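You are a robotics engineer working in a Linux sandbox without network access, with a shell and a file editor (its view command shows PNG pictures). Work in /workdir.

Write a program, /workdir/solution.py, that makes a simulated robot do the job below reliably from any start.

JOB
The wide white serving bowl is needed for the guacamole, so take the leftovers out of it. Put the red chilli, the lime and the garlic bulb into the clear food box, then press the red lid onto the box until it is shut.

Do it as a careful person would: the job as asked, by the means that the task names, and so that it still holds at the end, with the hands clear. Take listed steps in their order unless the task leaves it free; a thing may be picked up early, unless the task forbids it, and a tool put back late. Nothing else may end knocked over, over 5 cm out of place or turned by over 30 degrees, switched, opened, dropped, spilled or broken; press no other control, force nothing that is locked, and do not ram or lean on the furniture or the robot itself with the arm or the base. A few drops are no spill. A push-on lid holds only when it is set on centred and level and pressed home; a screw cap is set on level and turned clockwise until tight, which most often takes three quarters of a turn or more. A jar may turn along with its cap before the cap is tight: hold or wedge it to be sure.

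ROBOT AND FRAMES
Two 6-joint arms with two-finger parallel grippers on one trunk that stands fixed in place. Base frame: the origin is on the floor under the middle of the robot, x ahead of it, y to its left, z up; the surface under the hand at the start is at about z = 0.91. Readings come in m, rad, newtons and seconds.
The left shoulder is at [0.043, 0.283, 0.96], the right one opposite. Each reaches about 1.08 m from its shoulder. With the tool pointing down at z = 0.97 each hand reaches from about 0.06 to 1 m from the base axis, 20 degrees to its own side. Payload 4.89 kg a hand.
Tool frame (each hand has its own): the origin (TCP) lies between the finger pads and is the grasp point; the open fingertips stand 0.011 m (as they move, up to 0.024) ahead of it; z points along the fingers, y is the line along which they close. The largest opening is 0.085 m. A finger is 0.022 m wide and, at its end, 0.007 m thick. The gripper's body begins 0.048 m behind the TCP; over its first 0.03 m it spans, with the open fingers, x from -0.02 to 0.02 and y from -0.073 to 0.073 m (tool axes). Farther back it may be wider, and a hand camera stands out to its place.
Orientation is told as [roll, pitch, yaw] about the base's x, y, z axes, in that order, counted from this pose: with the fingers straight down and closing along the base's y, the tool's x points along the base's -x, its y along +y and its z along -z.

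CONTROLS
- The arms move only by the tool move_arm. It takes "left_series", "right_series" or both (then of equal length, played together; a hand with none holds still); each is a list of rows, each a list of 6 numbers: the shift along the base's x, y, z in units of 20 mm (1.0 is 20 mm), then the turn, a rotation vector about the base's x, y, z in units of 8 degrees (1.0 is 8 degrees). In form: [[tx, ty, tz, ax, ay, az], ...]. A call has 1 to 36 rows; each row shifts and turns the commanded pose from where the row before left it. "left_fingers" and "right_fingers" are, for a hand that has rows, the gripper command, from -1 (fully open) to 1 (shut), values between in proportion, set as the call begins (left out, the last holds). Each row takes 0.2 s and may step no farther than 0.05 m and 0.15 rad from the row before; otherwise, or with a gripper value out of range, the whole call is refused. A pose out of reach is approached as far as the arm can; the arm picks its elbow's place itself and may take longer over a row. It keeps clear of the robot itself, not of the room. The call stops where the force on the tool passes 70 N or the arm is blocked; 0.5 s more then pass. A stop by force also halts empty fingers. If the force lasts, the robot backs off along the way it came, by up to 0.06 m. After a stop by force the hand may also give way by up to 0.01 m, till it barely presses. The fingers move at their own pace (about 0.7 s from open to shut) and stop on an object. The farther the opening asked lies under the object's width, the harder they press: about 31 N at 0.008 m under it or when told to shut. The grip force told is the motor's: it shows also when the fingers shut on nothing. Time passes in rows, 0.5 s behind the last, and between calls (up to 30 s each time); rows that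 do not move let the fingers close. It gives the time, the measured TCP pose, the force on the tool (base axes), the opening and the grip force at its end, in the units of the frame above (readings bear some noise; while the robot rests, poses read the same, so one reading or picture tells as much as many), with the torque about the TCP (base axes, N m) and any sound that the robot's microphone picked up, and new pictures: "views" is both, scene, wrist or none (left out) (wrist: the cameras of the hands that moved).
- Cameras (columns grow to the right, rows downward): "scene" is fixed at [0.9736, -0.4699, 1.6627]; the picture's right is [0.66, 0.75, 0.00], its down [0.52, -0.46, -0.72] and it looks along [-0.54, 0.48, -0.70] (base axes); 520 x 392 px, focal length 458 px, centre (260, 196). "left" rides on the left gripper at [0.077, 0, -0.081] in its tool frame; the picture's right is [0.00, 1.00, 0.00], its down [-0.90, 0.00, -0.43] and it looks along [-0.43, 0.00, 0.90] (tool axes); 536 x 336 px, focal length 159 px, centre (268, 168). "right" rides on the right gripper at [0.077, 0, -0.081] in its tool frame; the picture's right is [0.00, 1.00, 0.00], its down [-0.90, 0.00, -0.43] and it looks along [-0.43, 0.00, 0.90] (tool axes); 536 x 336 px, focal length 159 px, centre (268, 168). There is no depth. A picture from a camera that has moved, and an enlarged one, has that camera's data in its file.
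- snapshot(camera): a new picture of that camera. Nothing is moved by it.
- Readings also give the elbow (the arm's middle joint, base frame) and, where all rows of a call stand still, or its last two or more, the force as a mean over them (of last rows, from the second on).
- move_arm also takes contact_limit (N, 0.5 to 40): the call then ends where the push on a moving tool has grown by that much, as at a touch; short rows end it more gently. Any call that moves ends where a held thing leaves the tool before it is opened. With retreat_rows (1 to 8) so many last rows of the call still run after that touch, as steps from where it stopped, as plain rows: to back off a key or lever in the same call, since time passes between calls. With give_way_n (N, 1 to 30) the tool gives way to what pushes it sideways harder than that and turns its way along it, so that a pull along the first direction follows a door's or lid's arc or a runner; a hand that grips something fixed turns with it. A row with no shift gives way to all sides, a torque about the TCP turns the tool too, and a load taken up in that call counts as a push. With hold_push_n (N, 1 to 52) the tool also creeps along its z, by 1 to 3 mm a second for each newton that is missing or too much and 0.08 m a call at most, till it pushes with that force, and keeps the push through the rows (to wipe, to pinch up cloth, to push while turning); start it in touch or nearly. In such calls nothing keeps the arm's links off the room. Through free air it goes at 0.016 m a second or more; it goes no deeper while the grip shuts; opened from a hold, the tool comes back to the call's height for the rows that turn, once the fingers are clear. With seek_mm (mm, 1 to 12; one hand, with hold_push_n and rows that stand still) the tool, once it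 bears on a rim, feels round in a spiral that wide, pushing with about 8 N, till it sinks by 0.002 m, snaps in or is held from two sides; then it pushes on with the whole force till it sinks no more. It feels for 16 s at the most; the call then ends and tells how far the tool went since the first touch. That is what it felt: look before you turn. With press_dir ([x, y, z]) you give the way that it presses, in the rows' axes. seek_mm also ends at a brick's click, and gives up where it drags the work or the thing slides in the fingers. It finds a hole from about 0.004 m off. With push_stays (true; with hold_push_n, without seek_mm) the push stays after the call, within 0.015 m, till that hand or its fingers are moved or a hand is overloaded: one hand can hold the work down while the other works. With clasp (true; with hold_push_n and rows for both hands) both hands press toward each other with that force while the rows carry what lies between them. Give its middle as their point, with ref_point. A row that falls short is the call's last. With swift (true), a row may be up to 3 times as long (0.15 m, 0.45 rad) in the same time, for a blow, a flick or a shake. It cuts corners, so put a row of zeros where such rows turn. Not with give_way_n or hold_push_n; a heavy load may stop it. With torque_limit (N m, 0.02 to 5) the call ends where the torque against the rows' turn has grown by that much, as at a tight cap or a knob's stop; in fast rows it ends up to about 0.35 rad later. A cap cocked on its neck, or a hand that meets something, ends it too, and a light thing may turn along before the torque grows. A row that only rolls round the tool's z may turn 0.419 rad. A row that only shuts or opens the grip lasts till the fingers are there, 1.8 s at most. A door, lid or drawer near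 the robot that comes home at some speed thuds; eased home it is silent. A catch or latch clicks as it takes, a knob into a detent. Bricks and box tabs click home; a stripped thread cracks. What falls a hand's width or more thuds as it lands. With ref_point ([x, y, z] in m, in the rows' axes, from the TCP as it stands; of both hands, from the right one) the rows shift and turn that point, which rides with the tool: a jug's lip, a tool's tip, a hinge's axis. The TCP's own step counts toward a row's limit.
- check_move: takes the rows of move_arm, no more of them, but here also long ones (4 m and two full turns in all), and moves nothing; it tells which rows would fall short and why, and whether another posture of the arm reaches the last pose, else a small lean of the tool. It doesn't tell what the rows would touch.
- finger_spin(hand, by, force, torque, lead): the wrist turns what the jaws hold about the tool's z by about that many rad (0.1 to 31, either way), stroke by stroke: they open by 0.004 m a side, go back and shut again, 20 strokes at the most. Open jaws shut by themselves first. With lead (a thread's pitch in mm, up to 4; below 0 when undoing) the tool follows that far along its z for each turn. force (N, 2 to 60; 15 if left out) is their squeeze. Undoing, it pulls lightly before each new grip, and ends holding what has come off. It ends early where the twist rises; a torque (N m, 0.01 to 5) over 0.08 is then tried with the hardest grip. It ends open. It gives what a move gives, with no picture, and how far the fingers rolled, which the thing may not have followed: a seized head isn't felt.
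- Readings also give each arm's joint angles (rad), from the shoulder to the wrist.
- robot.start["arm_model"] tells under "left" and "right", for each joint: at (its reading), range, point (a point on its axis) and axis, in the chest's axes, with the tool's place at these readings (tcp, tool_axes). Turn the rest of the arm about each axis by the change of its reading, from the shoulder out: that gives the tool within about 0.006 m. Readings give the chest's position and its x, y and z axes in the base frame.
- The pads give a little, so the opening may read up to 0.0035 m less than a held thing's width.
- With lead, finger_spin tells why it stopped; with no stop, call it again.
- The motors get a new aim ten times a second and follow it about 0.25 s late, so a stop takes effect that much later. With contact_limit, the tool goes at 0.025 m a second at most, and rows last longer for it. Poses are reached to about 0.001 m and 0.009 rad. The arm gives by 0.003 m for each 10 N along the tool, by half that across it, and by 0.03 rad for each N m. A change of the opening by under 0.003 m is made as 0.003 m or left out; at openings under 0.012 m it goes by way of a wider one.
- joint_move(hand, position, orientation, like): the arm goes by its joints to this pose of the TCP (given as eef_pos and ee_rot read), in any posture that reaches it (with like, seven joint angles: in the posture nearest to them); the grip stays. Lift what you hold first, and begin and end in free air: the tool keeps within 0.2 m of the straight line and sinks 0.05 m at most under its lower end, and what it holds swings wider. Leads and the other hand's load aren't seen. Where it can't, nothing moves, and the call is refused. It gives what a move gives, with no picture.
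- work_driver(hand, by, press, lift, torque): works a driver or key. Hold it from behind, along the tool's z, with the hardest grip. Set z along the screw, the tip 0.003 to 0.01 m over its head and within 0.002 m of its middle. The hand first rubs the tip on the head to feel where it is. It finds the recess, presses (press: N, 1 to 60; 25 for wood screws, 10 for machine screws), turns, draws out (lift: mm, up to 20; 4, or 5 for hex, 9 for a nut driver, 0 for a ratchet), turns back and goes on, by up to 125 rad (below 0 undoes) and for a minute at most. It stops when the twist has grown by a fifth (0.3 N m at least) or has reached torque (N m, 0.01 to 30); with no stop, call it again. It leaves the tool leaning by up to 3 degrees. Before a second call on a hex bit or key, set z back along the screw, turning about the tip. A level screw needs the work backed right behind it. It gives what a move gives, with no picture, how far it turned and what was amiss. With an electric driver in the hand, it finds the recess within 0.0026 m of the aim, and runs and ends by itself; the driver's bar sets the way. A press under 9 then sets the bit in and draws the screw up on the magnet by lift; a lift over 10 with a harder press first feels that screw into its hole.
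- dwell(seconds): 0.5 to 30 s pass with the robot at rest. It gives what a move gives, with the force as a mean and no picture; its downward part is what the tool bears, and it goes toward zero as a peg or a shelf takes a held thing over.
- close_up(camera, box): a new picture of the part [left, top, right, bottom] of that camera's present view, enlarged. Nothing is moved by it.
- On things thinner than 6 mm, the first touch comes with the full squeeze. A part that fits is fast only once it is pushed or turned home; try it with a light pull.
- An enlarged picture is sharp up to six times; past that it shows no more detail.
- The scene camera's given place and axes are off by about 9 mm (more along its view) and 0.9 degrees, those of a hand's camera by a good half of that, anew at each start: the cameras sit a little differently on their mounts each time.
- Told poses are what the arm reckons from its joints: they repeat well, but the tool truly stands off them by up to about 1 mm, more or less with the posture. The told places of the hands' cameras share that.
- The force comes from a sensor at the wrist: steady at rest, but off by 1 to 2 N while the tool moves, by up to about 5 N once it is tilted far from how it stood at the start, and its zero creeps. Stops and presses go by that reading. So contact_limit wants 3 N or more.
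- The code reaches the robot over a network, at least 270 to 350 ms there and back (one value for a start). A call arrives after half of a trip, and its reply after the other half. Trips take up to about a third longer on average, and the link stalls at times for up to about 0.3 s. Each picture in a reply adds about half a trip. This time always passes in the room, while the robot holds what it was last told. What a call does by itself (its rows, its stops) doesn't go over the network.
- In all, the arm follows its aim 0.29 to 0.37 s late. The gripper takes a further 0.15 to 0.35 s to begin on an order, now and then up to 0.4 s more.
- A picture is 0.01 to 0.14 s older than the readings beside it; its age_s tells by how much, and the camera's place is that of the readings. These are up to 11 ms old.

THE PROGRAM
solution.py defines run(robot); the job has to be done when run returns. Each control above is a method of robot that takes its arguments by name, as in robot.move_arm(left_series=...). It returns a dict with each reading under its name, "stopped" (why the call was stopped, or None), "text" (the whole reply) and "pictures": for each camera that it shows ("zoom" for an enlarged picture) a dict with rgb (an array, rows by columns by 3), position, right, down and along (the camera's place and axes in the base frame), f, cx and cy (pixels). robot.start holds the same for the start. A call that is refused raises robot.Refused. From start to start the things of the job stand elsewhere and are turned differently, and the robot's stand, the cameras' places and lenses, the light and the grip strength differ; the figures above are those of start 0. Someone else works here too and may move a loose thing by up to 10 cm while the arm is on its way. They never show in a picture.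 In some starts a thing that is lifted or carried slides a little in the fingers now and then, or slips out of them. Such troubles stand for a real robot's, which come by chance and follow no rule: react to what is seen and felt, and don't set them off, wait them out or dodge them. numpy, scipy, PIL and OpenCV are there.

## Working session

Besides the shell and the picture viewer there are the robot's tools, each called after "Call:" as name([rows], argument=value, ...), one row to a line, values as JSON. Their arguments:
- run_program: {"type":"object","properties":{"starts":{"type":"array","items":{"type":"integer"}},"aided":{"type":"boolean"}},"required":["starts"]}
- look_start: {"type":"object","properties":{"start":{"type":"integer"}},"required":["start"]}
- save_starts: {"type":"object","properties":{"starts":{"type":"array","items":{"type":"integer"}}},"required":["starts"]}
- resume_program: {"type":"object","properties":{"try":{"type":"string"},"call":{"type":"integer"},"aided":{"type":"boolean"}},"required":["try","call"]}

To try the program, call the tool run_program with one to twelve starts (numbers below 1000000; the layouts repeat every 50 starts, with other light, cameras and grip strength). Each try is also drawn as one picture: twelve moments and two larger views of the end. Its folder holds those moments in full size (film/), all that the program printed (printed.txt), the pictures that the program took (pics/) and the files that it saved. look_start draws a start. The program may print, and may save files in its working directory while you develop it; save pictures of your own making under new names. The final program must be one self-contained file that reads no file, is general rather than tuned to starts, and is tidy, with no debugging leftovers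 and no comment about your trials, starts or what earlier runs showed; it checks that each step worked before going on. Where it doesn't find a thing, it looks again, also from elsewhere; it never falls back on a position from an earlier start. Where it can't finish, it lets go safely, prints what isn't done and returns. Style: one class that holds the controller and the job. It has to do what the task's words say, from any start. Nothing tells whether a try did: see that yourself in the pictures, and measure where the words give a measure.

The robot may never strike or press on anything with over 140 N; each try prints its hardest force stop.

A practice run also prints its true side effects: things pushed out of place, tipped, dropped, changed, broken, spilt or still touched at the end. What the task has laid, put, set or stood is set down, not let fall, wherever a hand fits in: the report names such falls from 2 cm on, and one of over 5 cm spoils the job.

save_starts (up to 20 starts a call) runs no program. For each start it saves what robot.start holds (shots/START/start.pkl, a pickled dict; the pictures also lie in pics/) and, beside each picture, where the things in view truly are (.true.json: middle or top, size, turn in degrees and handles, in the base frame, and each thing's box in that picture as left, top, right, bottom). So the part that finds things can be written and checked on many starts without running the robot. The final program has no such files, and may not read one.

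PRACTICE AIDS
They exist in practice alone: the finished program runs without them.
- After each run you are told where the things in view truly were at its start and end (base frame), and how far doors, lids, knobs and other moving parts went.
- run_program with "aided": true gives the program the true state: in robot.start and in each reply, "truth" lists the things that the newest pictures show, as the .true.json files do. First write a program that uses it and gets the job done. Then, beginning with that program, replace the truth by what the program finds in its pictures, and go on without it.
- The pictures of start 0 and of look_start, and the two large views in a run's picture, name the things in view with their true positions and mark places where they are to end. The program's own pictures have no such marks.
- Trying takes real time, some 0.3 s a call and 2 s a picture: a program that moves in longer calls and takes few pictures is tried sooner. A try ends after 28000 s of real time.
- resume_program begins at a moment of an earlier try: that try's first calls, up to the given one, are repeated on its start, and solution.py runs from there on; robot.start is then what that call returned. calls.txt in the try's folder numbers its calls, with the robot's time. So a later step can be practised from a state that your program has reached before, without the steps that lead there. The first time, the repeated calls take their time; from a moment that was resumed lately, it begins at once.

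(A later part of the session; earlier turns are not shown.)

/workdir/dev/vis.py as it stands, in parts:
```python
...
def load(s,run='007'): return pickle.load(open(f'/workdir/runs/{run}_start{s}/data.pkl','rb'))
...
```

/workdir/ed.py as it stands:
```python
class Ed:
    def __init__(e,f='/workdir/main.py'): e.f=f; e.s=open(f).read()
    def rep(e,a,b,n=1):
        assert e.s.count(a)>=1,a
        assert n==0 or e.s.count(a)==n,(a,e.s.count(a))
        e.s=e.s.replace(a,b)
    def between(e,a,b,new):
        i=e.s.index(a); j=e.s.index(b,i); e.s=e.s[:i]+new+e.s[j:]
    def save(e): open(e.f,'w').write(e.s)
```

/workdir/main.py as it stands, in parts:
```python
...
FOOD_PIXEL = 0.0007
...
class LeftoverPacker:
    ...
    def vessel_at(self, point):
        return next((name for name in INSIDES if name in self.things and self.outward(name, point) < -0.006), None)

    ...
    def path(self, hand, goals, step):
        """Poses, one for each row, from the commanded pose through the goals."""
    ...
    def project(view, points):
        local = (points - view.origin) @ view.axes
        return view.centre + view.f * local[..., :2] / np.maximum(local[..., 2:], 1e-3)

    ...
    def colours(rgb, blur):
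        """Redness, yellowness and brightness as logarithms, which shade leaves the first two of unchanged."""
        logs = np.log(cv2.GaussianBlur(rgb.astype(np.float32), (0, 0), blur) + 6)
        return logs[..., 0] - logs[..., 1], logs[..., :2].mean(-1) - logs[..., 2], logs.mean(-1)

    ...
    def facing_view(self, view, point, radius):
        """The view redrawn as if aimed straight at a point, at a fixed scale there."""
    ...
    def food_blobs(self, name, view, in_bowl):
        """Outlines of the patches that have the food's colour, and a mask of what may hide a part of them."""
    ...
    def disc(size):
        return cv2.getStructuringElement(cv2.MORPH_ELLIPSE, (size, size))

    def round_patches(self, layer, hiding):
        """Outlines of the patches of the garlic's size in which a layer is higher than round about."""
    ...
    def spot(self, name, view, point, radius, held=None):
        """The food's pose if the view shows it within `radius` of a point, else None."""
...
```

View /workdir/v/a.png

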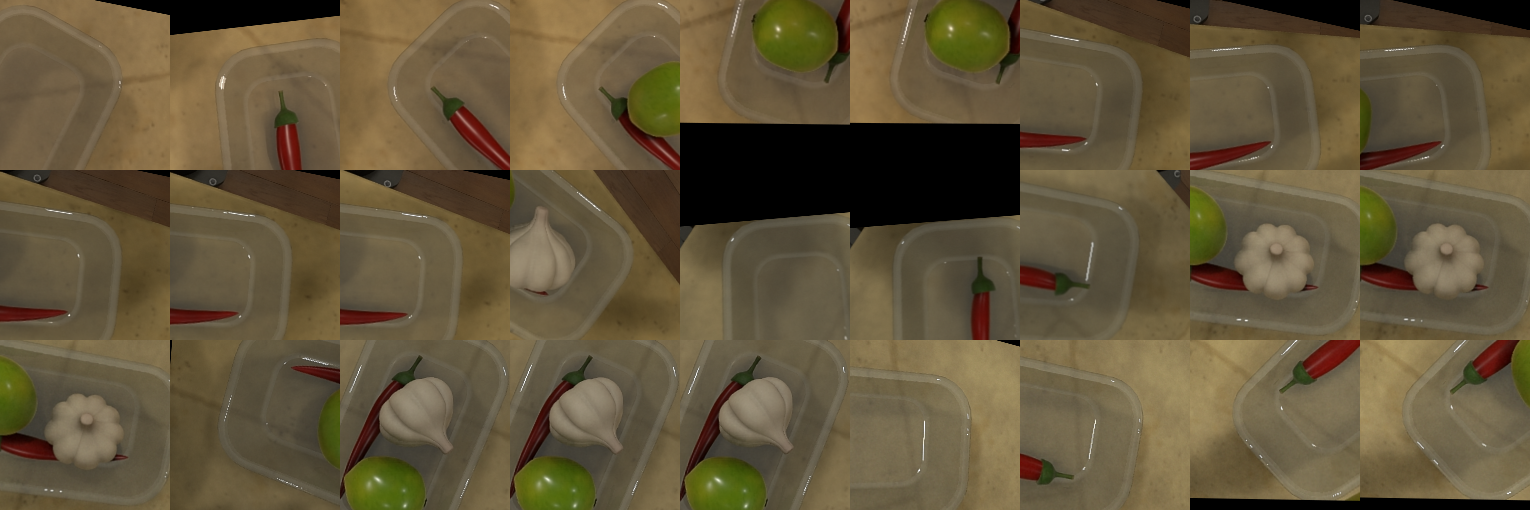

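```bash
cd /workdir/dev && ls -d ../runs/*/dump.pkl | sed 's/.*runs.//; s/.dump.pkl//' | tr '\n' ' '; cat > t15.py <<'EOF'
import sys, pickle, glob, numpy as np, cv2
sys.path.insert(0, "..")
import main as M
from types import SimpleNamespace as Record
def packer(tone, mount):
    p = object.__new__(M.LeftoverPacker); p.tone, p.mount, p.things, p.foods = tone, mount, {}, {}
    return p
def cases(pattern="0*"):
    for run in sorted(glob.glob(f"../runs/{pattern}")):
        try: tone, mount, D = pickle.load(open(f"{run}/dump.pkl", "rb"))
        except Exception: continue
        p = packer(tone, mount)
        for fn, a, k, out, call, things, truth in D:
            if fn == "spot" and a[0] == "garlic bulb" and "garlic bulb" in truth:
                p.things = things
                yield run.split("/")[-1], call, p, a, k, np.array(truth["garlic bulb"][0])
if __name__ == "__main__":
    ims = []
    for run, call, p, a, k, t in cases():
        if np.linalg.norm((t - a[2])[:2]) < a[3] and p.vessel_at(t) != "bowl":
            fv = p.facing_view(a[1], t, 0.06); tn = p.tone[a[1].camera]
            r, y, b = (l - v for l, v in zip(p.colours(fv.rgb, 1.0), (tn.red, tn.yellow, tn.bright)))
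            h = fv.rgb.shape[0] / 2; I, J = np.indices(r.shape); d = np.hypot(I - h, J - h) * M.FOOD_PIXEL
            ok = (b > -1.2) & (r > -0.2) & (r < 0.3) & (y < 0.3)
            f = lambda m: np.round([float(np.median(l[m & ok])) for l in (r, y, b)], 2).tolist() if (m & ok).any() else None
            print(run, call, p.vessel_at(t), "held" if len(a) > 4 else "", f(d < 0.016), f((d > 0.033) & (d < 0.04)))
            g = lambda l, lo, hi: cv2.cvtColor(np.clip((l - lo) / (hi - lo) * 255, 0, 255).astype(np.uint8), cv2.COLOR_GRAY2RGB)
            ims.append(np.vstack([fv.rgb, g(r, -0.15, 0.05), g(-y, -0.1, 0.45), g(b, -0.7, 0.4), g(r - 0.3 * y, -0.05, 0.1)])[:, :170])
    cv2.imwrite('/workdir/v/a.png', np.hstack(ims[::max(1, len(ims)//10)][:10])[..., ::-1])
EOF
python3 t15.py
```

```text
009_start0 010_start0 013_start0 015_start0 016_start0 016_start21 016_start3 016_start9 017_start0 017_start59 017_start7 017_start9 018_start14 018_start15 018_start3 018_start5 018_start7 018_start8 019_start14 019_start3 019_start7 019_start8 020_start1 020_start11 020_start14 020_start2 020_start7 020_start8 021_start1 021_start13 021_start2 021_start21 021_start3 021_start4 021_start5 021_start9 015_start0 145 None held [-0.03, -0.23, -0.41] [-0.03, -0.14, -0.09]
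015_start0 153 box  [-0.06, -0.31, 0.1] [-0.07, -0.27, -0.25]
021_start1 135 box held [-0.05, -0.3, -0.1] [-0.06, -0.22, -0.28]
021_start1 143 box  [-0.05, -0.29, -0.05] [-0.07, -0.28, -0.27]
021_start13 147 None held [-0.05, -0.29, -0.18] [-0.03, -0.15, -0.18]
021_start13 155 box  [-0.06, -0.31, 0.12] [-0.05, -0.21, -0.31]
021_start21 126 None held [-0.03, -0.19, -0.16] [-0.0, -0.04, -0.31]
021_start21 135 box  [-0.06, -0.31, 0.2] [-0.08, -0.29, -0.21]
021_start21 141 box  [-0.06, -0.31, 0.14] [-0.08, -0.29, -0.27]
021_start21 143 box  [-0.06, -0.31, 0.14] [-0.08, -0.29, -0.27]
021_start3 120 box held [-0.05, -0.3, -0.04] [-0.05, -0.19, -0.27]
021_start3 129 box  [-0.06, -0.29, 0.06] [-0.07, -0.26, -0.29]
021_start3 135 box  [-0.06, -0.29, 0.09] [-0.07, -0.26, -0.27]
021_start3 137 box  [-0.06, -0.29, 0.09] [-0.07, -0.26, -0.26]
021_start4 119 None held [-0.05, -0.3, 0.04] [-0.03, -0.13, -0.17]
021_start4 127 box  [-0.05, -0.3, 0.11] [-0.08, -0.27, -0.2]
021_start4 133 box  [-0.05, -0.3, 0.12] [-0.07, -0.27, -0.19]
021_start4 135 box  [-0.06, -0.3, 0.09] [-0.08, -0.27, -0.24]
021_start5 177 None held [-0.07, -0.33, -0.02] [-0.02, -0.1, -0.37]
021_start5 181 box  [-0.07, -0.31, 0.13] [-0.08, -0.29, -0.16]
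021_start9 118 None held [-0.07, -0.34, -0.03] [-0.03, -0.14, -0.15]
021_start9 126 box  [-0.07, -0.32, 0.13] [-0.05, -0.21, -0.27]
```

View /workdir/v/a.png

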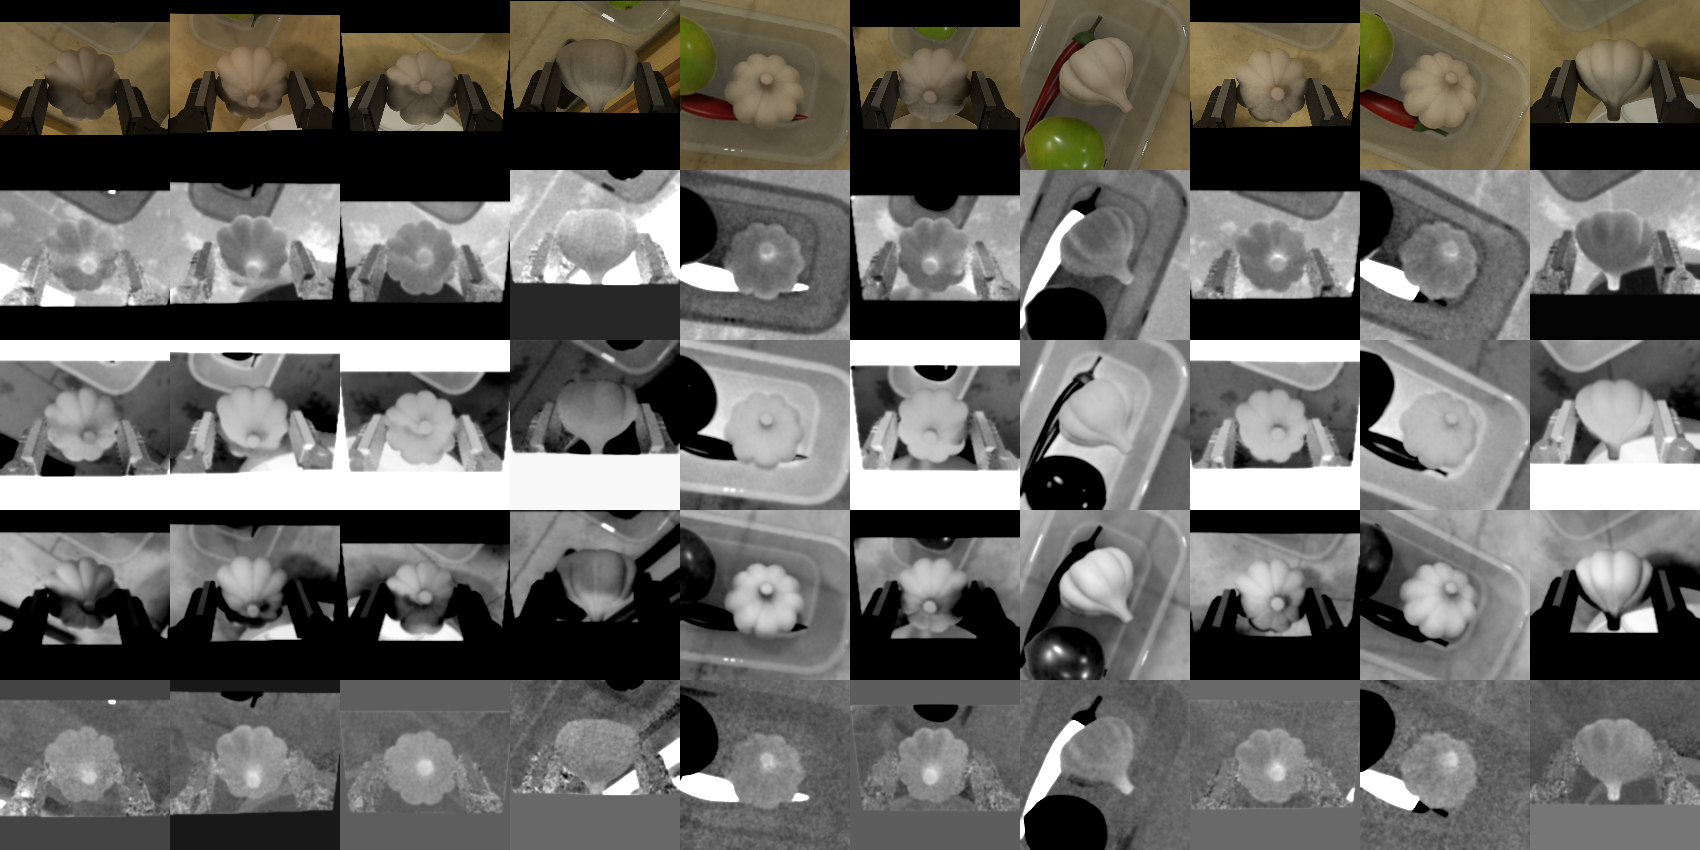

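```bash
cd /workdir && python3 - <<'EOF'
from ed import Ed
e = Ed()
e.rep('''            hiding |= (red < -0.2) | (bright < -1.2)
            return self.round_patches(red if in_bowl else -yellow / 4, hiding), hiding''', '''            pink = red - KY * yellow
            hiding |= (red < -0.2) | (bright < -1.2) | (pink > 0.13)
            return self.round_patches(np.clip(pink, -0.03, 0.06) + KB * bright, hiding), hiding''')
e.rep('score.max() > 0.012 and', 'score.max() > KS and')
e.rep('FOOD_PIXEL = 0.0007\n', 'FOOD_PIXEL = 0.0007\nKY, KB, KS = 0.3, 0.02, 0.012\n')
e.rep('def food_blobs(self, name, view, in_bowl):', 'def food_blobs(self, name, view):')
e.rep('self.food_blobs(name, view, in_bowl)', 'self.food_blobs(name, view)')
e.save()
EOF
cd dev && cat > t16.py <<'EOF'
from t15 import *
from multiprocessing import Pool
import copy
C = [(run, call, copy.copy(p), a, k, t) for run, call, p, a, k, t in cases("02[1]*")] + [(run, call, copy.copy(p), a, k, t) for run, call, p, a, k, t in cases("015*")]
def one(args):
    i, par = args; M.KY, M.KB, M.KS = par
    run, call, p, a, k, t = C[i]
    f = p.spot(*a, **k)
    there = np.linalg.norm((t - a[2])[:2]) < a[3]
    kind = "held" if len(a) > 4 else str(p.vessel_at(a[2]))
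    if f is None: return kind, "miss" if there else "none", 0, 0, run, call
    d = np.linalg.norm(f.centre - t)
    return kind, "false" if d > 0.02 else "ok", d * 1000, f.error * 1000, run, call
if __name__ == "__main__":
    with Pool() as pool:
        for par in eval(sys.argv[1]):
            R = pool.map(one, [(i, par) for i in range(len(C))])
            print(par)
            for kind in ("bowl", "box", "None", "held"):
                r = [x for x in R if x[0] == kind]; ok = np.array([x[2:4] for x in r if x[1] == "ok"]).reshape(-1, 2)
                print("  ", kind, {s: sum(x[1] == s for x in r) for s in ("ok", "miss", "false", "none")}, "d", np.percentile(ok[:,0], [50, 90]).round(1) if len(ok) else "", "err", np.percentile(ok[:,1], [50, 90, 100]).round(1) if len(ok) else "", [(x[4][-7:], x[5], x[1], round(x[3],1)) for x in r if x[1] in ("false", "miss")][:4])
EOF
nproc; time python3 t16.py "[(0.3,0.02,0.012),(0.3,0.0,0.012),(0.25,0.02,0.012),(0.35,0.02,0.012),(0.3,0.04,0.015)]"
```

```text
2
(0.3, 0.02, 0.012)
   bowl {'ok': 57, 'miss': 5, 'false': 0, 'none': 10} d [5.  6.4] err [1.8 2.2 2.3] [('start21', 29, 'miss', 0), ('start21', 113, 'miss', 0), ('_start3', 14, 'miss', 0), ('_start4', 26, 'miss', 0)]
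   box {'ok': 10, 'miss': 4, 'false': 0, 'none': 58} d [6.2 6.6] err [1.  1.5 1.9] [('start13', 155, 'miss', 0), ('_start3', 129, 'miss', 0), ('_start3', 135, 'miss', 0), ('_start3', 137, 'miss', 0)]
   None {'ok': 0, 'miss': 0, 'false': 0, 'none': 1} d  err  []
   held {'ok': 7, 'miss': 1, 'false': 0, 'none': 0} d [6.4 7.6] err [1.5 2.  2.2] [('start21', 126, 'miss', 0)]
(0.3, 0.0, 0.012)
   bowl {'ok': 60, 'miss': 2, 'false': 0, 'none': 10} d [6.  8.9] err [1.5 2.1 2.4] [('_start3', 14, 'miss', 0), ('_start4', 28, 'miss', 0)]
   box {'ok': 10, 'miss': 4, 'false': 0, 'none': 58} d [5.9 6.7] err [1.6 2.  2.2] [('start13', 155, 'miss', 0), ('_start3', 129, 'miss', 0), ('_start3', 135, 'miss', 0), ('_start3', 137, 'miss', 0)]
   None {'ok': 0, 'miss': 0, 'false': 0, 'none': 1} d  err  []
   held {'ok': 7, 'miss': 1, 'false': 0, 'none': 0} d [5.2 7.6] err [0.9 2.  2.2] [('start21', 126, 'miss', 0)]
(0.25, 0.02, 0.012)
   bowl {'ok': 59, 'miss': 3, 'false': 0, 'none': 10} d [4.9 6.4] err [1.7 2.1 2.3] [('start21', 113, 'miss', 0), ('_start4', 28, 'miss', 0), ('_start0', 15, 'miss', 0)]
   box {'ok': 10, 'miss': 4, 'false': 0, 'none': 58} d [6.1 6.5] err [1.  1.4 1.9] [('start13', 155, 'miss', 0), ('_start3', 129, 'miss', 0), ('_start3', 135, 'miss', 0), ('_start3', 137, 'miss', 0)]
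   None {'ok': 0, 'miss': 0, 'false': 0, 'none': 1} d  err  []
   held {'ok': 5, 'miss': 3, 'false': 0, 'none': 0} d [6.5 8.6] err [2.  2.1 2.1] [('start13', 147, 'miss', 0), ('start21', 126, 'miss', 0), ('_start0', 145, 'miss', 0)]
(0.35, 0.02, 0.012)
   bowl {'ok': 55, 'miss': 7, 'false': 0, 'none': 10} d [5.1 6.3] err [1.8 2.3 2.4] [('start21', 26, 'miss', 0), ('start21', 29, 'miss', 0), ('start21', 113, 'miss', 0), ('_start3', 14, 'miss', 0)]
   box {'ok': 10, 'miss': 4, 'false': 0, 'none': 58} d [6.2 6.9] err [1.  1.5 1.9] [('start13', 155, 'miss', 0), ('_start3', 129, 'miss', 0), ('_start3', 135, 'miss', 0), ('_start3', 137, 'miss', 0)]
   None {'ok': 0, 'miss': 0, 'false': 0, 'none': 1} d  err  []
   held {'ok': 8, 'miss': 0, 'false': 0, 'none': 0} d [6.6 8.9] err [1.8 2.3 2.4] []
(0.3, 0.04, 0.015)
   bowl {'ok': 49, 'miss': 13, 'false': 0, 'none': 10} d [4.7 5.9] err [1.9 2.3 2.4] [('_start1', 26, 'miss', 0), ('start21', 26, 'miss', 0), ('start21', 29, 'miss', 0), ('start21', 40, 'miss', 0)]
   box {'ok': 10, 'miss': 4, 'false': 0, 'none': 58} d [6.5 6.7] err [1.  1.6 2. ] [('start13', 155, 'miss', 0), ('_start3', 129, 'miss', 0), ('_start3', 135, 'miss', 0), ('_start3', 137, 'miss', 0)]
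   None {'ok': 0, 'miss': 0, 'false': 0, 'none': 1} d  err  []
   held {'ok': 5, 'miss': 3, 'false': 0, 'none': 0} d [ 7.6 10.4] err [2.1 2.3 2.4] [('_start1', 135, 'miss', 0), ('start13', 147, 'miss', 0), ('_start0', 145, 'miss', 0)]
real	0m28.712s
user	0m52.381s
sys	0m1.058s
```

```bash
cd /workdir && python3 - <<'EOF'
from ed import Ed
e = Ed()
e.rep('cv2.MORPH_OPEN, self.disc(15))', 'cv2.MORPH_OPEN, self.disc(KD))')
e.rep('KY, KB, KS = 0.3, 0.02, 0.012', 'KY, KB, KS, KD = 0.3, 0.01, 0.012, 31')
e.save()
EOF
cd dev && sed -i 's/M.KY, M.KB, M.KS = par/M.KY, M.KB, M.KS, M.KD = par/' t16.py && python3 t16.py "[(0.3,0.0,0.012,31),(0.3,0.01,0.012,31),(0.25,0.005,0.012,31),(0.27,0.005,0.012,41)]"
cat > t17.py <<'EOF'
from t16 import *
M.KY, M.KB, M.KS, M.KD = eval(sys.argv[1]); ims = []
for run, call, p, a, k, t in C:
    if np.linalg.norm((t - a[2])[:2]) >= a[3]: continue
    f = p.spot(*a, **k)
    if f is not None and f.error < 0.0018: continue
    fv = p.facing_view(a[1], t, 0.06); im = cv2.convertScaleAbs(fv.rgb, alpha=1.4)
    for b in p.food_blobs("garlic bulb", fv)[0]: im[b[:,1], b[:,0]] = (255,0,255)
    if f is not None:
        c = p.project(fv, f.centre); cv2.circle(im, (int(c[0]), int(c[1])), int(0.026*fv.f/np.linalg.norm(f.centre-fv.origin)), (0,255,255), 1)
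    cv2.putText(im, f"{run[4:]}#{call} {'' if f is None else round(f.error*1000,1)}", (2,12), 0, 0.42, (255,255,0), 1); ims.append(im[:170,:170])
ims = ims[:27]; ims += [ims[0]*0]*(-len(ims) % 9)
cv2.imwrite('/workdir/v/a.png', np.vstack([np.hstack(ims[i:i+9]) for i in range(0,len(ims),9)])[...,::-1])
EOF
python3 t17.py "(0.27,0.005,0.012,31)"
```

```text
(0.3, 0.0, 0.012, 31)
   bowl {'ok': 54, 'miss': 8, 'false': 0, 'none': 10} d [5.4 7.9] err [1.6 2.2 2.2] [('_start1', 26, 'miss', 0), ('start13', 27, 'miss', 0), ('start21', 113, 'miss', 0), ('_start3', 14, 'miss', 0)]
   box {'ok': 10, 'miss': 4, 'false': 0, 'none': 58} d [6.3 7.7] err [1.8 2.1 2.2] [('start13', 155, 'miss', 0), ('_start3', 129, 'miss', 0), ('_start3', 135, 'miss', 0), ('_start3', 137, 'miss', 0)]
   None {'ok': 0, 'miss': 0, 'false': 0, 'none': 1} d  err  []
   held {'ok': 6, 'miss': 2, 'false': 0, 'none': 0} d [8.  9.4] err [1.  1.9 2.1] [('start21', 126, 'miss', 0), ('_start5', 177, 'miss', 0)]
(0.3, 0.01, 0.012, 31)
   bowl {'ok': 58, 'miss': 4, 'false': 0, 'none': 10} d [5.1 6.5] err [1.8 2.2 2.4] [('start21', 113, 'miss', 0), ('_start3', 14, 'miss', 0), ('_start4', 28, 'miss', 0), ('_start0', 15, 'miss', 0)]
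   box {'ok': 14, 'miss': 0, 'false': 0, 'none': 58} d [ 7.2 13.4] err [1.2 2.  2.1] []
   None {'ok': 0, 'miss': 0, 'false': 0, 'none': 1} d  err  []
   held {'ok': 7, 'miss': 1, 'false': 0, 'none': 0} d [7.5 9.1] err [0.8 1.6 2.2] [('start21', 126, 'miss', 0)]
(0.25, 0.005, 0.012, 31)
   bowl {'ok': 57, 'miss': 5, 'false': 0, 'none': 10} d [5.3 7.5] err [1.6 2.2 2.3] [('start21', 113, 'miss', 0), ('_start3', 14, 'miss', 0), ('_start4', 28, 'miss', 0), ('_start5', 34, 'miss', 0)]
   box {'ok': 10, 'miss': 4, 'false': 0, 'none': 58} d [6.2 7.9] err [1.9 2.2 2.2] [('start13', 155, 'miss', 0), ('_start3', 129, 'miss', 0), ('_start3', 135, 'miss', 0), ('_start3', 137, 'miss', 0)]
   None {'ok': 0, 'miss': 0, 'false': 0, 'none': 1} d  err  []
   held {'ok': 5, 'miss': 3, 'false': 0, 'none': 0} d [ 8.3 11.4] err [2.  2.3 2.3] [('start21', 126, 'miss', 0), ('_start4', 119, 'miss', 0), ('_start5', 177, 'miss', 0)]
(0.27, 0.005, 0.012, 41)
   bowl {'ok': 58, 'miss': 4, 'false': 0, 'none': 10} d [5.1 7.2] err [1.8 2.3 2.4] [('start21', 113, 'miss', 0), ('_start3', 14, 'miss', 0), ('_start4', 28, 'miss', 0), ('_start0', 15, 'miss', 0)]
   box {'ok': 8, 'miss': 6, 'false': 0, 'none': 58} d [6.8 7.8] err [1.7 2.3 2.3] [('start13', 155, 'miss', 0), ('start21', 143, 'miss', 0), ('_start3', 129, 'miss', 0), ('_start3', 135, 'miss', 0)]
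   None {'ok': 0, 'miss': 0, 'false': 0, 'none': 1} d  err  []
   held {'ok': 5, 'miss': 3, 'false': 0, 'none': 0} d [10.2 11.1] err [1.1 2.2 2.2] [('start21', 126, 'miss', 0), ('_start4', 119, 'miss', 0), ('_start5', 177, 'miss', 0)]
```

View /workdir/v/a.png

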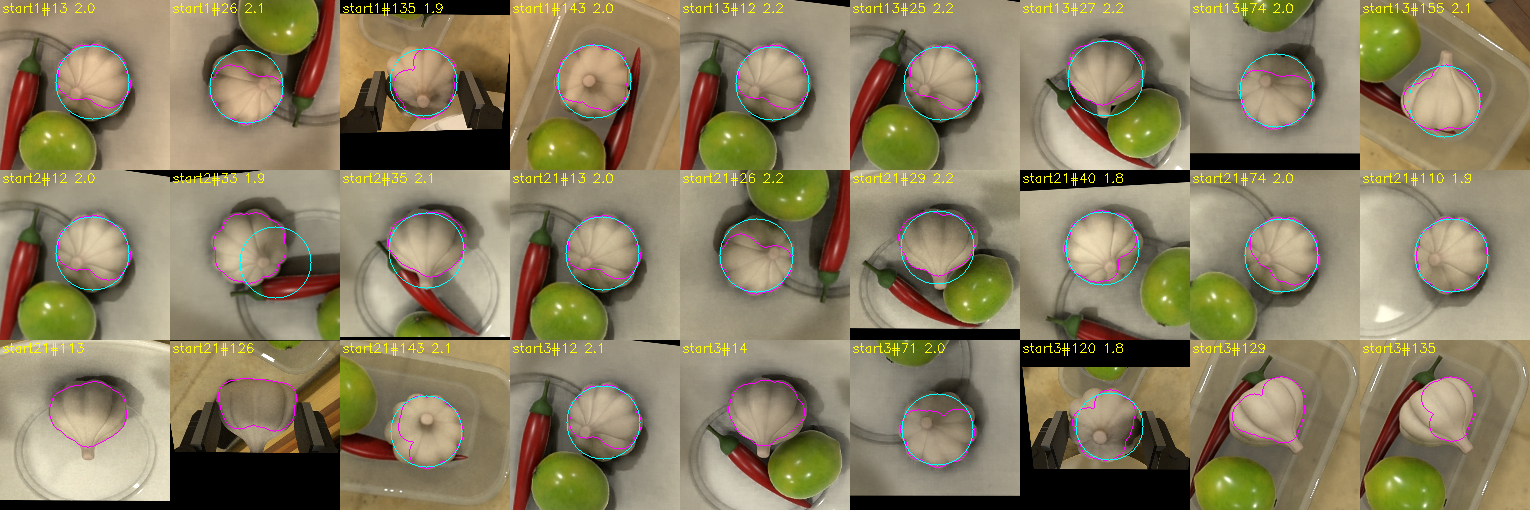

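```bash
cd /workdir && python3 - <<'EOF'
from ed import Ed
e = Ed()
e.rep('def food_blobs(self, name, view):', 'def food_blobs(self, name, view, in_bowl):')
e.rep('self.food_blobs(name, view)', 'self.food_blobs(name, view, in_bowl)')
e.rep('return self.round_patches(np.clip(pink, -0.03, 0.06) + KB * bright, hiding), hiding', 'return self.round_patches(red if in_bowl else np.clip(pink, -0.03, 0.06) + KB * bright, hiding), hiding')
e.rep('food.error < 0.0024 and', 'food.error < (0.003 if name == "garlic bulb" else 0.0024) and')
e.save()
EOF
cd dev && sed -i 's/p.food_blobs("garlic bulb", fv)/p.food_blobs("garlic bulb", fv, p.vessel_at(a[2]) == "bowl")/' t17.py; python3 t16.py "[(0.3,0.02,0.012,15),(0.3,0.02,0.012,31),(0.33,0.02,0.015,25),(0.36,0.02,0.015,31)]"; python3 t17.py "(0.33,0.02,0.015,25)"
```

```text
(0.3, 0.02, 0.012, 15)
   bowl {'ok': 62, 'miss': 0, 'false': 2, 'none': 8} d [ 6.1 11.3] err [1.1 1.7 2.3] [('_start3', 142, 'false', np.float64(2.6)), ('_start4', 140, 'false', np.float64(2.4))]
   box {'ok': 14, 'miss': 0, 'false': 0, 'none': 58} d [ 6.5 13.1] err [1.1 2.6 2.6] []
   None {'ok': 0, 'miss': 0, 'false': 0, 'none': 1} d  err  []
   held {'ok': 8, 'miss': 0, 'false': 0, 'none': 0} d [6.7 8.9] err [1.7 2.3 2.4] []
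(0.3, 0.02, 0.012, 31)
   bowl {'ok': 62, 'miss': 0, 'false': 1, 'none': 9} d [ 5.9 11.9] err [1.1 1.9 2.5] [('_start4', 140, 'false', np.float64(2.5))]
   box {'ok': 14, 'miss': 0, 'false': 1, 'none': 57} d [ 7.3 14. ] err [1. 2. 2.] [('_start4', 94, 'false', np.float64(2.4))]
   None {'ok': 0, 'miss': 0, 'false': 0, 'none': 1} d  err  []
   held {'ok': 8, 'miss': 0, 'false': 0, 'none': 0} d [7.8 9.7] err [1.4 2.5 2.7] []
(0.33, 0.02, 0.015, 25)
   bowl {'ok': 62, 'miss': 0, 'false': 0, 'none': 10} d [ 5.9 12. ] err [1.1 1.8 2.6] []
   box {'ok': 14, 'miss': 0, 'false': 1, 'none': 57} d [ 7.  13.3] err [1.  2.1 2.3] [('_start3', 104, 'false', np.float64(2.8))]
   None {'ok': 0, 'miss': 0, 'false': 0, 'none': 1} d  err  []
   held {'ok': 8, 'miss': 0, 'false': 0, 'none': 0} d [7.  9.6] err [1.3 2.1 2.6] []
(0.36, 0.02, 0.015, 31)
   bowl {'ok': 62, 'miss': 0, 'false': 0, 'none': 10} d [ 5.9 11.9] err [1.1 1.9 2.5] []
   box {'ok': 14, 'miss': 0, 'false': 5, 'none': 53} d [ 7.5 14.1] err [1.1 2.  2.1] [('_start3', 42, 'false', np.float64(2.7)), ('_start3', 51, 'false', np.float64(2.9)), ('_start3', 61, 'false', np.float64(2.8)), ('_start3', 85, 'false', np.float64(2.9))]
   None {'ok': 0, 'miss': 0, 'false': 0, 'none': 1} d  err  []
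   held {'ok': 8, 'miss': 0, 'false': 0, 'none': 0} d [ 7.4 10.2] err [1.3 1.9 2.6] []
```

View /workdir/v/a.png

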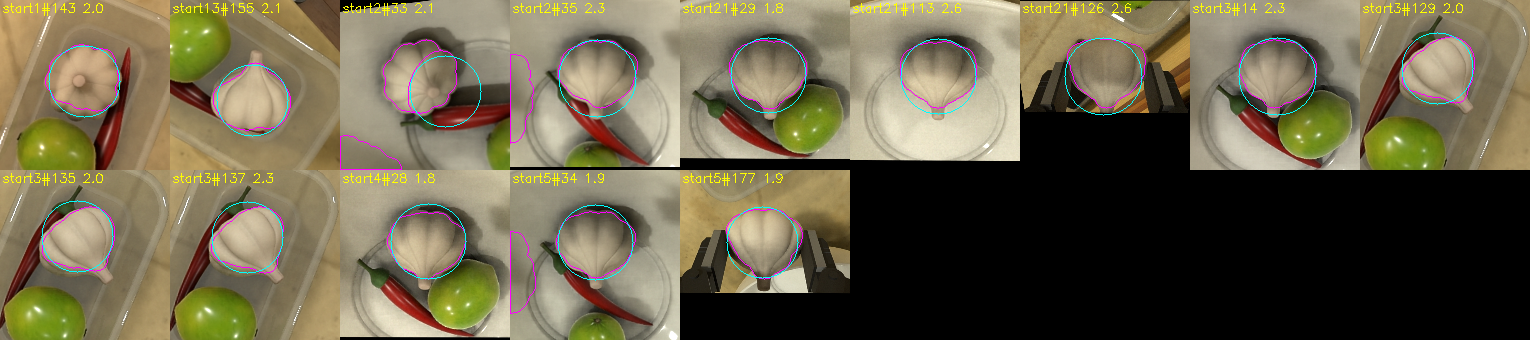

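```bash
cd /workdir/dev && cat > t18.py <<'EOF'
from t16 import *
M.KY, M.KB, M.KS, M.KD = (0.3,0.02,0.008,25); S = []; ims = []
for run, call, p, a, k, t in C:
    fv = p.facing_view(a[1], a[2], a[3] + 0.046); tn = p.tone[a[1].camera]
    r, y, b = (l - v for l, v in zip(p.colours(fv.rgb, 1.0), (tn.red, tn.yellow, tn.bright)))
    outs = p.food_blobs("garlic bulb", fv, p.vessel_at(a[2]) == "bowl")[0]
    for o in outs:
        m = cv2.fillPoly(np.zeros(r.shape, np.uint8), [o], 1) > 0
        real = np.linalg.norm(p.project(fv, t) - o.mean(0)) < 22
        S.append((real, p.vessel_at(a[2]) == "bowl", np.median((r - 0.3*y)[m]), np.median(y[m]), np.median(b[m]), m.sum() * M.FOOD_PIXEL**2 * 1e4))
    if (run, call) == ("021_start2", 33):
        im = cv2.convertScaleAbs(fv.rgb, alpha=1.4)
        for o in outs: im[o[:,1], o[:,0]] = (255,0,255)
        f = p.spot(*a, **k); print(f, t); c = p.project(fv, f.centre); cv2.circle(im, (int(c[0]), int(c[1])), int(0.026*fv.f/np.linalg.norm(f.centre-fv.origin)), (0,255,255), 1)
        cv2.imwrite('/workdir/v/a.png', np.hstack([im, cv2.cvtColor(np.clip((r+0.15)*1200,0,255).astype(np.uint8), cv2.COLOR_GRAY2RGB)])[...,::-1])
S = np.array(S)
for real in (1, 0):
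    for bowl in (1, 0):
        s = S[(S[:,0]==real)&(S[:,1]==bowl)][:, 2:]
        print("real" if real else "false", "bowl" if bowl else "else", len(s)); print(np.percentile(s, [0,5,50,95,100], axis=0).T.round(3))
EOF
python3 t18.py
```

```text
namespace(centre=array([0.60684102, 0.19131558, 0.94382415]), axis=array([-0.3342471 ,  0.94248548,  0.        ]), bow=array([-0., -0.,  0.]), error=np.float64(0.0021379293791991254)) [0.595 0.183 0.948]
real bowl 77
[[ 2.1000e-02  2.3000e-02  2.7000e-02  3.3000e-02  3.3000e-02]
 [-3.3900e-01 -3.3700e-01 -3.2700e-01 -3.0600e-01 -1.9500e-01]
 [-1.5200e-01 -1.1700e-01  1.6000e-02  1.2400e-01  1.8600e-01]
 [ 7.4970e+00  1.2070e+01  2.3250e+01  2.5365e+01  2.6744e+01]]
real else 22
[[ 0.025  0.025  0.031  0.038  0.038]
 [-0.323 -0.319 -0.301 -0.243 -0.152]
 [-0.325 -0.246  0.069  0.156  0.167]
 [17.189 17.438 19.747 22.693 23.456]]
false bowl 109
[[-4.0000e-03  0.0000e+00  6.0000e-03  1.2000e-02  1.4000e-02]
 [-3.9500e-01 -3.8000e-01 -3.3600e-01 -2.9700e-01 -2.4100e-01]
 [-3.1300e-01 -2.5100e-01 -1.2500e-01  1.0600e-01  1.9100e-01]
 [ 1.6020e+00  4.1770e+00  1.2676e+01  2.2427e+01  2.5451e+01]]
false else 93
[[ 2.0000e-03  7.0000e-03  1.5000e-02  4.4000e-02  4.6000e-02]
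 [-2.7900e-01 -2.4400e-01 -1.4000e-01  1.7100e-01  1.7400e-01]
 [-2.7500e-01 -2.4500e-01 -2.7000e-02  1.0200e-01  1.6400e-01]
 [ 2.7880e+00  4.6030e+00  1.2088e+01  2.3496e+01  2.4412e+01]]
```

View /workdir/v/a.png

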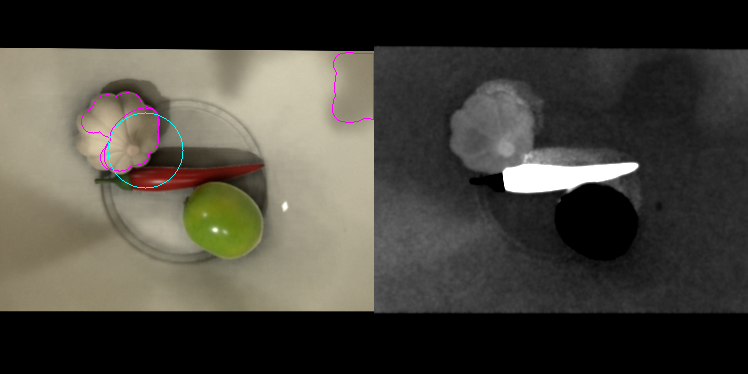

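```bash
cd /workdir && python3 - <<'EOF'
from ed import Ed
e = Ed()
e.rep('''            return self.round_patches(red if in_bowl else np.clip(pink, -0.03, 0.06) + KB * bright, hiding), hiding''',
'''            outlines = self.round_patches(red + KR * bright if in_bowl else np.clip(pink, -0.03, 0.06) + KB * bright, hiding)
            insides = [cv2.fillPoly(np.zeros(pink.shape, np.uint8), [outline], 1) > 0 for outline in outlines]
            return [outline for outline, inside in zip(outlines, insides)
                    if inside.sum() * FOOD_PIXEL ** 2 > 0.0011 and np.median(pink[inside]) > 0.018 and np.median(yellow[inside]) < -0.15], hiding''')
e.rep('KY, KB, KS, KD = 0.3, 0.01, 0.012, 31', 'KY, KB, KS, KD, KR = 0.3, 0.02, 0.012, 25, 0')
e.save()
EOF
cd dev && sed -i 's/M.KY, M.KB, M.KS, M.KD = par/M.KY, M.KB, M.KS, M.KD, M.KR = par/; s/np.percentile(ok\[:,0\], \[50, 90\])/np.percentile(ok[:,0], [50, 90, 100])/' t16.py; python3 t16.py "[(0.3,0.02,0.012,25,0),(0.3,0.02,0.012,25,0.01),(0.3,0.015,0.012,25,0.02),(0.3,0.03,0.012,25,0.035)]"
```

```text
(0.3, 0.02, 0.012, 25, 0)
   bowl {'ok': 62, 'miss': 0, 'false': 0, 'none': 10} d [ 5.9 12.  15.4] err [1.1 1.8 2.6] []
   box {'ok': 14, 'miss': 0, 'false': 0, 'none': 58} d [ 7.  13.3 13.8] err [1.  2.1 2.2] []
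   None {'ok': 0, 'miss': 0, 'false': 0, 'none': 1} d  err  []
   held {'ok': 8, 'miss': 0, 'false': 0, 'none': 0} d [ 7.7 10.  10.7] err [1.5 2.2 2.4] []
(0.3, 0.02, 0.012, 25, 0.01)
   bowl {'ok': 62, 'miss': 0, 'false': 0, 'none': 10} d [ 5.8 10.7 14.2] err [1.1 1.9 2.6] []
   box {'ok': 14, 'miss': 0, 'false': 0, 'none': 58} d [ 7.  13.3 13.8] err [1.  2.1 2.2] []
   None {'ok': 0, 'miss': 0, 'false': 0, 'none': 1} d  err  []
   held {'ok': 8, 'miss': 0, 'false': 0, 'none': 0} d [ 7.7 10.  10.7] err [1.5 2.2 2.4] []
(0.3, 0.015, 0.012, 25, 0.02)
   bowl {'ok': 62, 'miss': 0, 'false': 0, 'none': 10} d [ 5.6  9.7 13.1] err [1.2 2.  2.6] []
   box {'ok': 14, 'miss': 0, 'false': 0, 'none': 58} d [ 7.  13.  13.8] err [1.  2.1 2.3] []
   None {'ok': 0, 'miss': 0, 'false': 0, 'none': 1} d  err  []
   held {'ok': 8, 'miss': 0, 'false': 0, 'none': 0} d [ 7.4 10.1 11.2] err [1.3 2.1 2.4] []
(0.3, 0.03, 0.012, 25, 0.035)
   bowl {'ok': 62, 'miss': 0, 'false': 0, 'none': 10} d [ 5.   6.9 10.3] err [1.4 2.  2.5] []
   box {'ok': 14, 'miss': 0, 'false': 0, 'none': 58} d [ 7.1 13.6 14.2] err [1.  2.  2.2] []
   None {'ok': 0, 'miss': 0, 'false': 0, 'none': 1} d  err  []
   held {'ok': 8, 'miss': 0, 'false': 0, 'none': 0} d [ 8.2  9.8 11.1] err [2.2 2.4 2.4] []
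```

```bash
cd /workdir && grep -h -B3 -A3 "held thing" runs/021_start9/log.txt runs/021_start13/log.txt runs/021_start21/log.txt runs/021_start5/log.txt | grep -v "fit_outline\|spot\|THING" | cut -c1-170 | sed 's/^ *//' | head -90
```

```text
#32 t=66.7 l rows=1 [0.6392, 0.1788, 0.9643] [0.122, -0.071, 0.552] w=0.0543/7.9 F=[0.5, 0.1, -0.3]  
TRUE chilli ([0.727, 0.19, 0.928], -102.0, 168)
TRUE garlic bulb ([0.649, 0.172, 0.95], -75.0, 32)
#33 t=69.7 l rows=9 [0.6391, 0.1659, 1.0633] [0.122, -0.071, 0.552] w=0.0513/0.1 F=[0.0, -0.5, -0.3] stopped in row 9 (left hand): the held thing lefe ['heard: thud']
#34 t=71.4 l rows=1 [0.6392, 0.166, 1.0632] [0.122, -0.071, 0.552] w=0.076/0.1 F=[-0.3, -0.5, -0.3]  
#35 t=72.6 l rows=1 [0.6392, 0.166, 1.0632] [0.122, -0.071, 0.552] w=0.076/0.1 F=[-0.3, -0.5, -0.4]  
= pick garlic bulb -> False
--
#46 t=96.3 l rows=1 [0.7258, 0.1842, 0.9477] [0.004, -0.002, 1.4] w=0.0228/0.0 F=[-0.6, -0.1, 1.0]  
#47 t=98.6 l rows=1 [0.7258, 0.1842, 0.9477] [0.004, -0.002, 1.4] w=0.0144/32.0 F=[-0.6, -0.1, 0.7]  
TRUE chilli ([0.725, 0.191, 0.935], -100.0, 146)
#48 t=99.6 l rows=9 [0.7256, 0.1844, 0.9562] [0.004, -0.002, 1.4] w=0.0148/2.9 F=[0.0, 0.0, 0.0] stopped in row 1 (left hand): the held thing lefe 
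= pick chilli -> True
> place () #48
= plan_release  -> {cost=0.0162 position=[0.4808, 0.0541, 0.9574] over=[0.4808, 0.0541, 1.0159] axes=R(h=-90.7,z=[0.0, 0.0, -1.0]) opening=0.0238 fall=0.0135 perch=0.00
--
#85 t=173.9 l rows=1 [0.667, 0.2221, 0.9508] [-0.192, 0.194, -1.445] w=0.0555/0.0 F=[-0.2, -0.5, -0.4]  
TRUE lime ([0.663, 0.225, 0.941], -33.0, 0)
#86 t=175.7 l rows=1 [0.667, 0.2221, 0.9508] [-0.194, 0.194, -1.445] w=0.0528/1.0 F=[0.3, -0.5, -0.1]  
#87 t=177.9 l rows=1 [0.6671, 0.222, 0.9508] [-0.196, 0.194, -1.445] w=0.0521/5.6 F=[0.0, -0.5, 0.0] stopped in row 1 (left hand): the held thing lefe 
#88 t=179.8 l rows=1 [0.6672, 0.2219, 0.9511] [-0.196, 0.194, -1.445] w=0.0528/0.6 F=[0.3, -0.7, -0.7]  
#89 t=181.4 l rows=1 [0.6672, 0.2218, 0.9516] [-0.197, 0.194, -1.445] w=0.0513/8.7 F=[-0.2, -0.4, 1.7]  
TRUE lime ([0.685, 0.209, 1.037], -33.0, 0)
--
= take_lid  -> True
> lay_lid (0) #135
TRUE lid ([0.487, -0.194, 0.918], -99.0, 0)
#136 t=288.1 r rows=14 [0.4649, -0.1344, 1.0234] [0.0, 0.009, 1.55] w=0.0/26.2 F=[-0.2, -0.3, -0.2] stopped in row 7 (right hand): the held thing lee 
= lay_lid  -> None
#137 t=289.9 r rows=4 [0.509, -0.0785, 1.0845] [0.002, 0.009, 1.552] w=0.0/26.5 F=[-0.4, -0.5, -0.4]  
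--
#78 t=161.9 l rows=9 [0.6168, 0.2738, 0.9509] [-0.002, 0.0, -0.638] w=0.0729/0.1 F=[0.3, 0.1, 1.0]  
#79 t=163.4 l rows=1 [0.6169, 0.2738, 0.951] [0.0, 0.0, -0.638] w=0.0507/0.0 F=[0.4, 0.1, 1.0]  
#80 t=165.1 l rows=1 [0.6169, 0.2738, 0.951] [0.0, 0.0, -0.638] w=0.0477/0.8 F=[0.1, 0.0, 0.8]  
#81 t=167.1 l rows=1 [0.6165, 0.2736, 0.9501] [0.0, 0.002, -0.638] w=0.0549/0.0 F=[0.1, 0.2, 0.8] stopped in row 1 (left hand): the held thing lefe 
#82 t=169.1 l rows=1 [0.6165, 0.2737, 0.9505] [0.0, 0.002, -0.638] w=0.0444/9.7 F=[-0.1, 0.0, 0.9]  
TRUE lime ([0.614, 0.275, 1.041], -36.0, 0)
#83 t=171.8 l rows=9 [0.6161, 0.2737, 1.0502] [0.0, 0.002, -0.638] w=0.0444/9.2 F=[0.3, -0.3, -0.6]  
--
TRUE garlic bulb ([0.677, 0.283, 0.949], 154.0, 39)
#129 t=265.4 l rows=1 [0.6808, 0.2853, 0.9635] [-0.004, 0.0, 0.682] w=0.0543/10.5 F=[0.0, -2.5, 4.2]  
TRUE garlic bulb ([0.673, 0.283, 0.948], 160.0, 41)
#130 t=266.7 l rows=9 [0.6805, 0.2857, 0.9898] [-0.004, 0.0, 0.682] w=0.0507/0.0 F=[-0.2, 0.0, 0.6] stopped in row 3 (left hand): the held thing lefe 
#131 t=268.2 l rows=1 [0.6805, 0.2856, 0.9898] [-0.002, 0.0, 0.682] w=0.0759/0.0 F=[-0.1, 0.1, 0.2]  
#132 t=270.5 l rows=7 [0.6804, 0.2856, 1.0619] [-0.002, 0.0, 0.682] w=0.0759/0.1 F=[-0.2, 0.3, -0.2]  
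= pick garlic bulb -> False
--
TRUE chilli ([0.758, 0.143, 0.927], -105.0, 130)
TRUE lime ([0.718, 0.181, 0.941], -25.0, 0)
TRUE garlic bulb ([0.696, 0.131, 0.948], -25.0, 41)
#34 t=79.2 r rows=9 [0.6852, 0.1207, 1.0395] [0.119, -0.072, 0.387] w=0.0515/0.0 F=[-0.4, 0.0, 1.2] stopped in row 8 (right hand): the held thing lee 
#35 t=80.9 r rows=1 [0.6852, 0.1209, 1.0392] [0.119, -0.07, 0.387] w=0.0768/0.0 F=[-0.5, 0.7, 0.8]  
#36 t=82.3 r rows=2 [0.6847, 0.1179, 1.0601] [0.119, -0.072, 0.387] w=0.0768/0.1 F=[-0.4, 0.2, -0.1]  
= pick garlic bulb -> False
--
TRUE chilli ([0.682, 0.15, 0.926], -118.0, 89)
TRUE lime ([0.727, 0.159, 0.941], -165.0, 0)
TRUE garlic bulb ([0.679, 0.195, 0.947], -121.0, 37)
#68 t=150.9 l rows=9 [0.6798, 0.1313, 0.9977] [-0.004, 0.002, 1.038] w=0.01/0.0 F=[-0.9, 0.3, -1.3] stopped in row 5 (left hand): the held thing lefe 
#69 t=152.7 l rows=1 [0.6799, 0.1315, 0.9977] [-0.002, 0.002, 1.038] w=0.0328/0.0 F=[-1.1, 0.2, -1.0]  
#70 t=154.4 l rows=4 [0.6794, 0.1316, 1.0444] [-0.002, 0.002, 1.038] w=0.0328/0.1 F=[-0.4, 0.8, -1.3]  
= pick chilli -> False
--
TRUE food box ([0.731, -0.099, 0.94], 22.0, 0)
TRUE lime ([0.7, -0.121, 0.941], -62.0, 44)
TRUE garlic bulb ([0.768, -0.095, 0.943], 26.0, 16)
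#178 t=366.4 l rows=5 [0.755, -0.0877, 1.0295] [-0.118, -0.057, 1.461] w=0.0512/0.1 F=[-0.8, -0.5, -0.5] stopped in row 5 (left hand): the held thing lefe 
= place  -> False
> find_food (garlic bulb,box) #178
#179 t=368.1 l rows=4 [0.7392, -0.0401, 1.0667] [-0.002, 0.012, 1.457] w=0.0512/0.0 F=[-0.8, 0.0, 0.3]  
--
= take_lid  -> True
> lay_lid (0) #197
TRUE lid ([0.632, -0.245, 0.919], -105.0, 0)
#198 t=404.5 r rows=17 [0.5864, -0.2125, 1.0233] [0.0, 0.009, 1.117] w=0.0/18.3 F=[-0.5, 0.2, 1.2] stopped in row 8 (right hand): the held thing lee 
= lay_lid  -> None
TRUE lid ([0.632, -0.245, 0.918], -105.0, 0)
#199 t=406.2 r rows=4 [0.6495, -0.1801, 1.0843] [-0.002, -0.002, 1.117] w=0.0/18.5 F=[-0.7, 0.0, 0.9]  
```

```bash
cd /workdir && cat > solution.py <<'EOF'
import numpy as np
def run(robot):
    last = [robot.start["t"]]
    def fingers(w=None, h="left", quiet=False):
        kw = {} if w is None else {h+"_fingers": 1-2*w/0.085}
        r = robot.move_arm(**{h+"_series": [[0,0,0,0,0,0]]}, **kw)
        ch = [x["tilt"] for x in r.get("truth") or [] if x["name"]=="chilli"]
        if not quiet: print(f"{r['t']-last[0]:.1f}s {r['left_width']*1000:.1f}/{r['left_finger_force']}/{ch[0]}", end=" | ")
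        last[0] = r["t"]
    for a in (0.0168, 0.0165, 0.016, 0.016, 0.0155, 0.015, 0.015, 0.015, 0.0148, 0.0146, 0.0146, 0.0144, 0.0144, 0.0144, 0.0146, 0.0146, 0.0148, 0.0148, 0.015, 0.015):
        print(a, end=": "); fingers(a); fingers(max(a - 0.004, 0.011)); fingers(); fingers(0.027, quiet=True); print()
EOF
```

```text
(no output)
```

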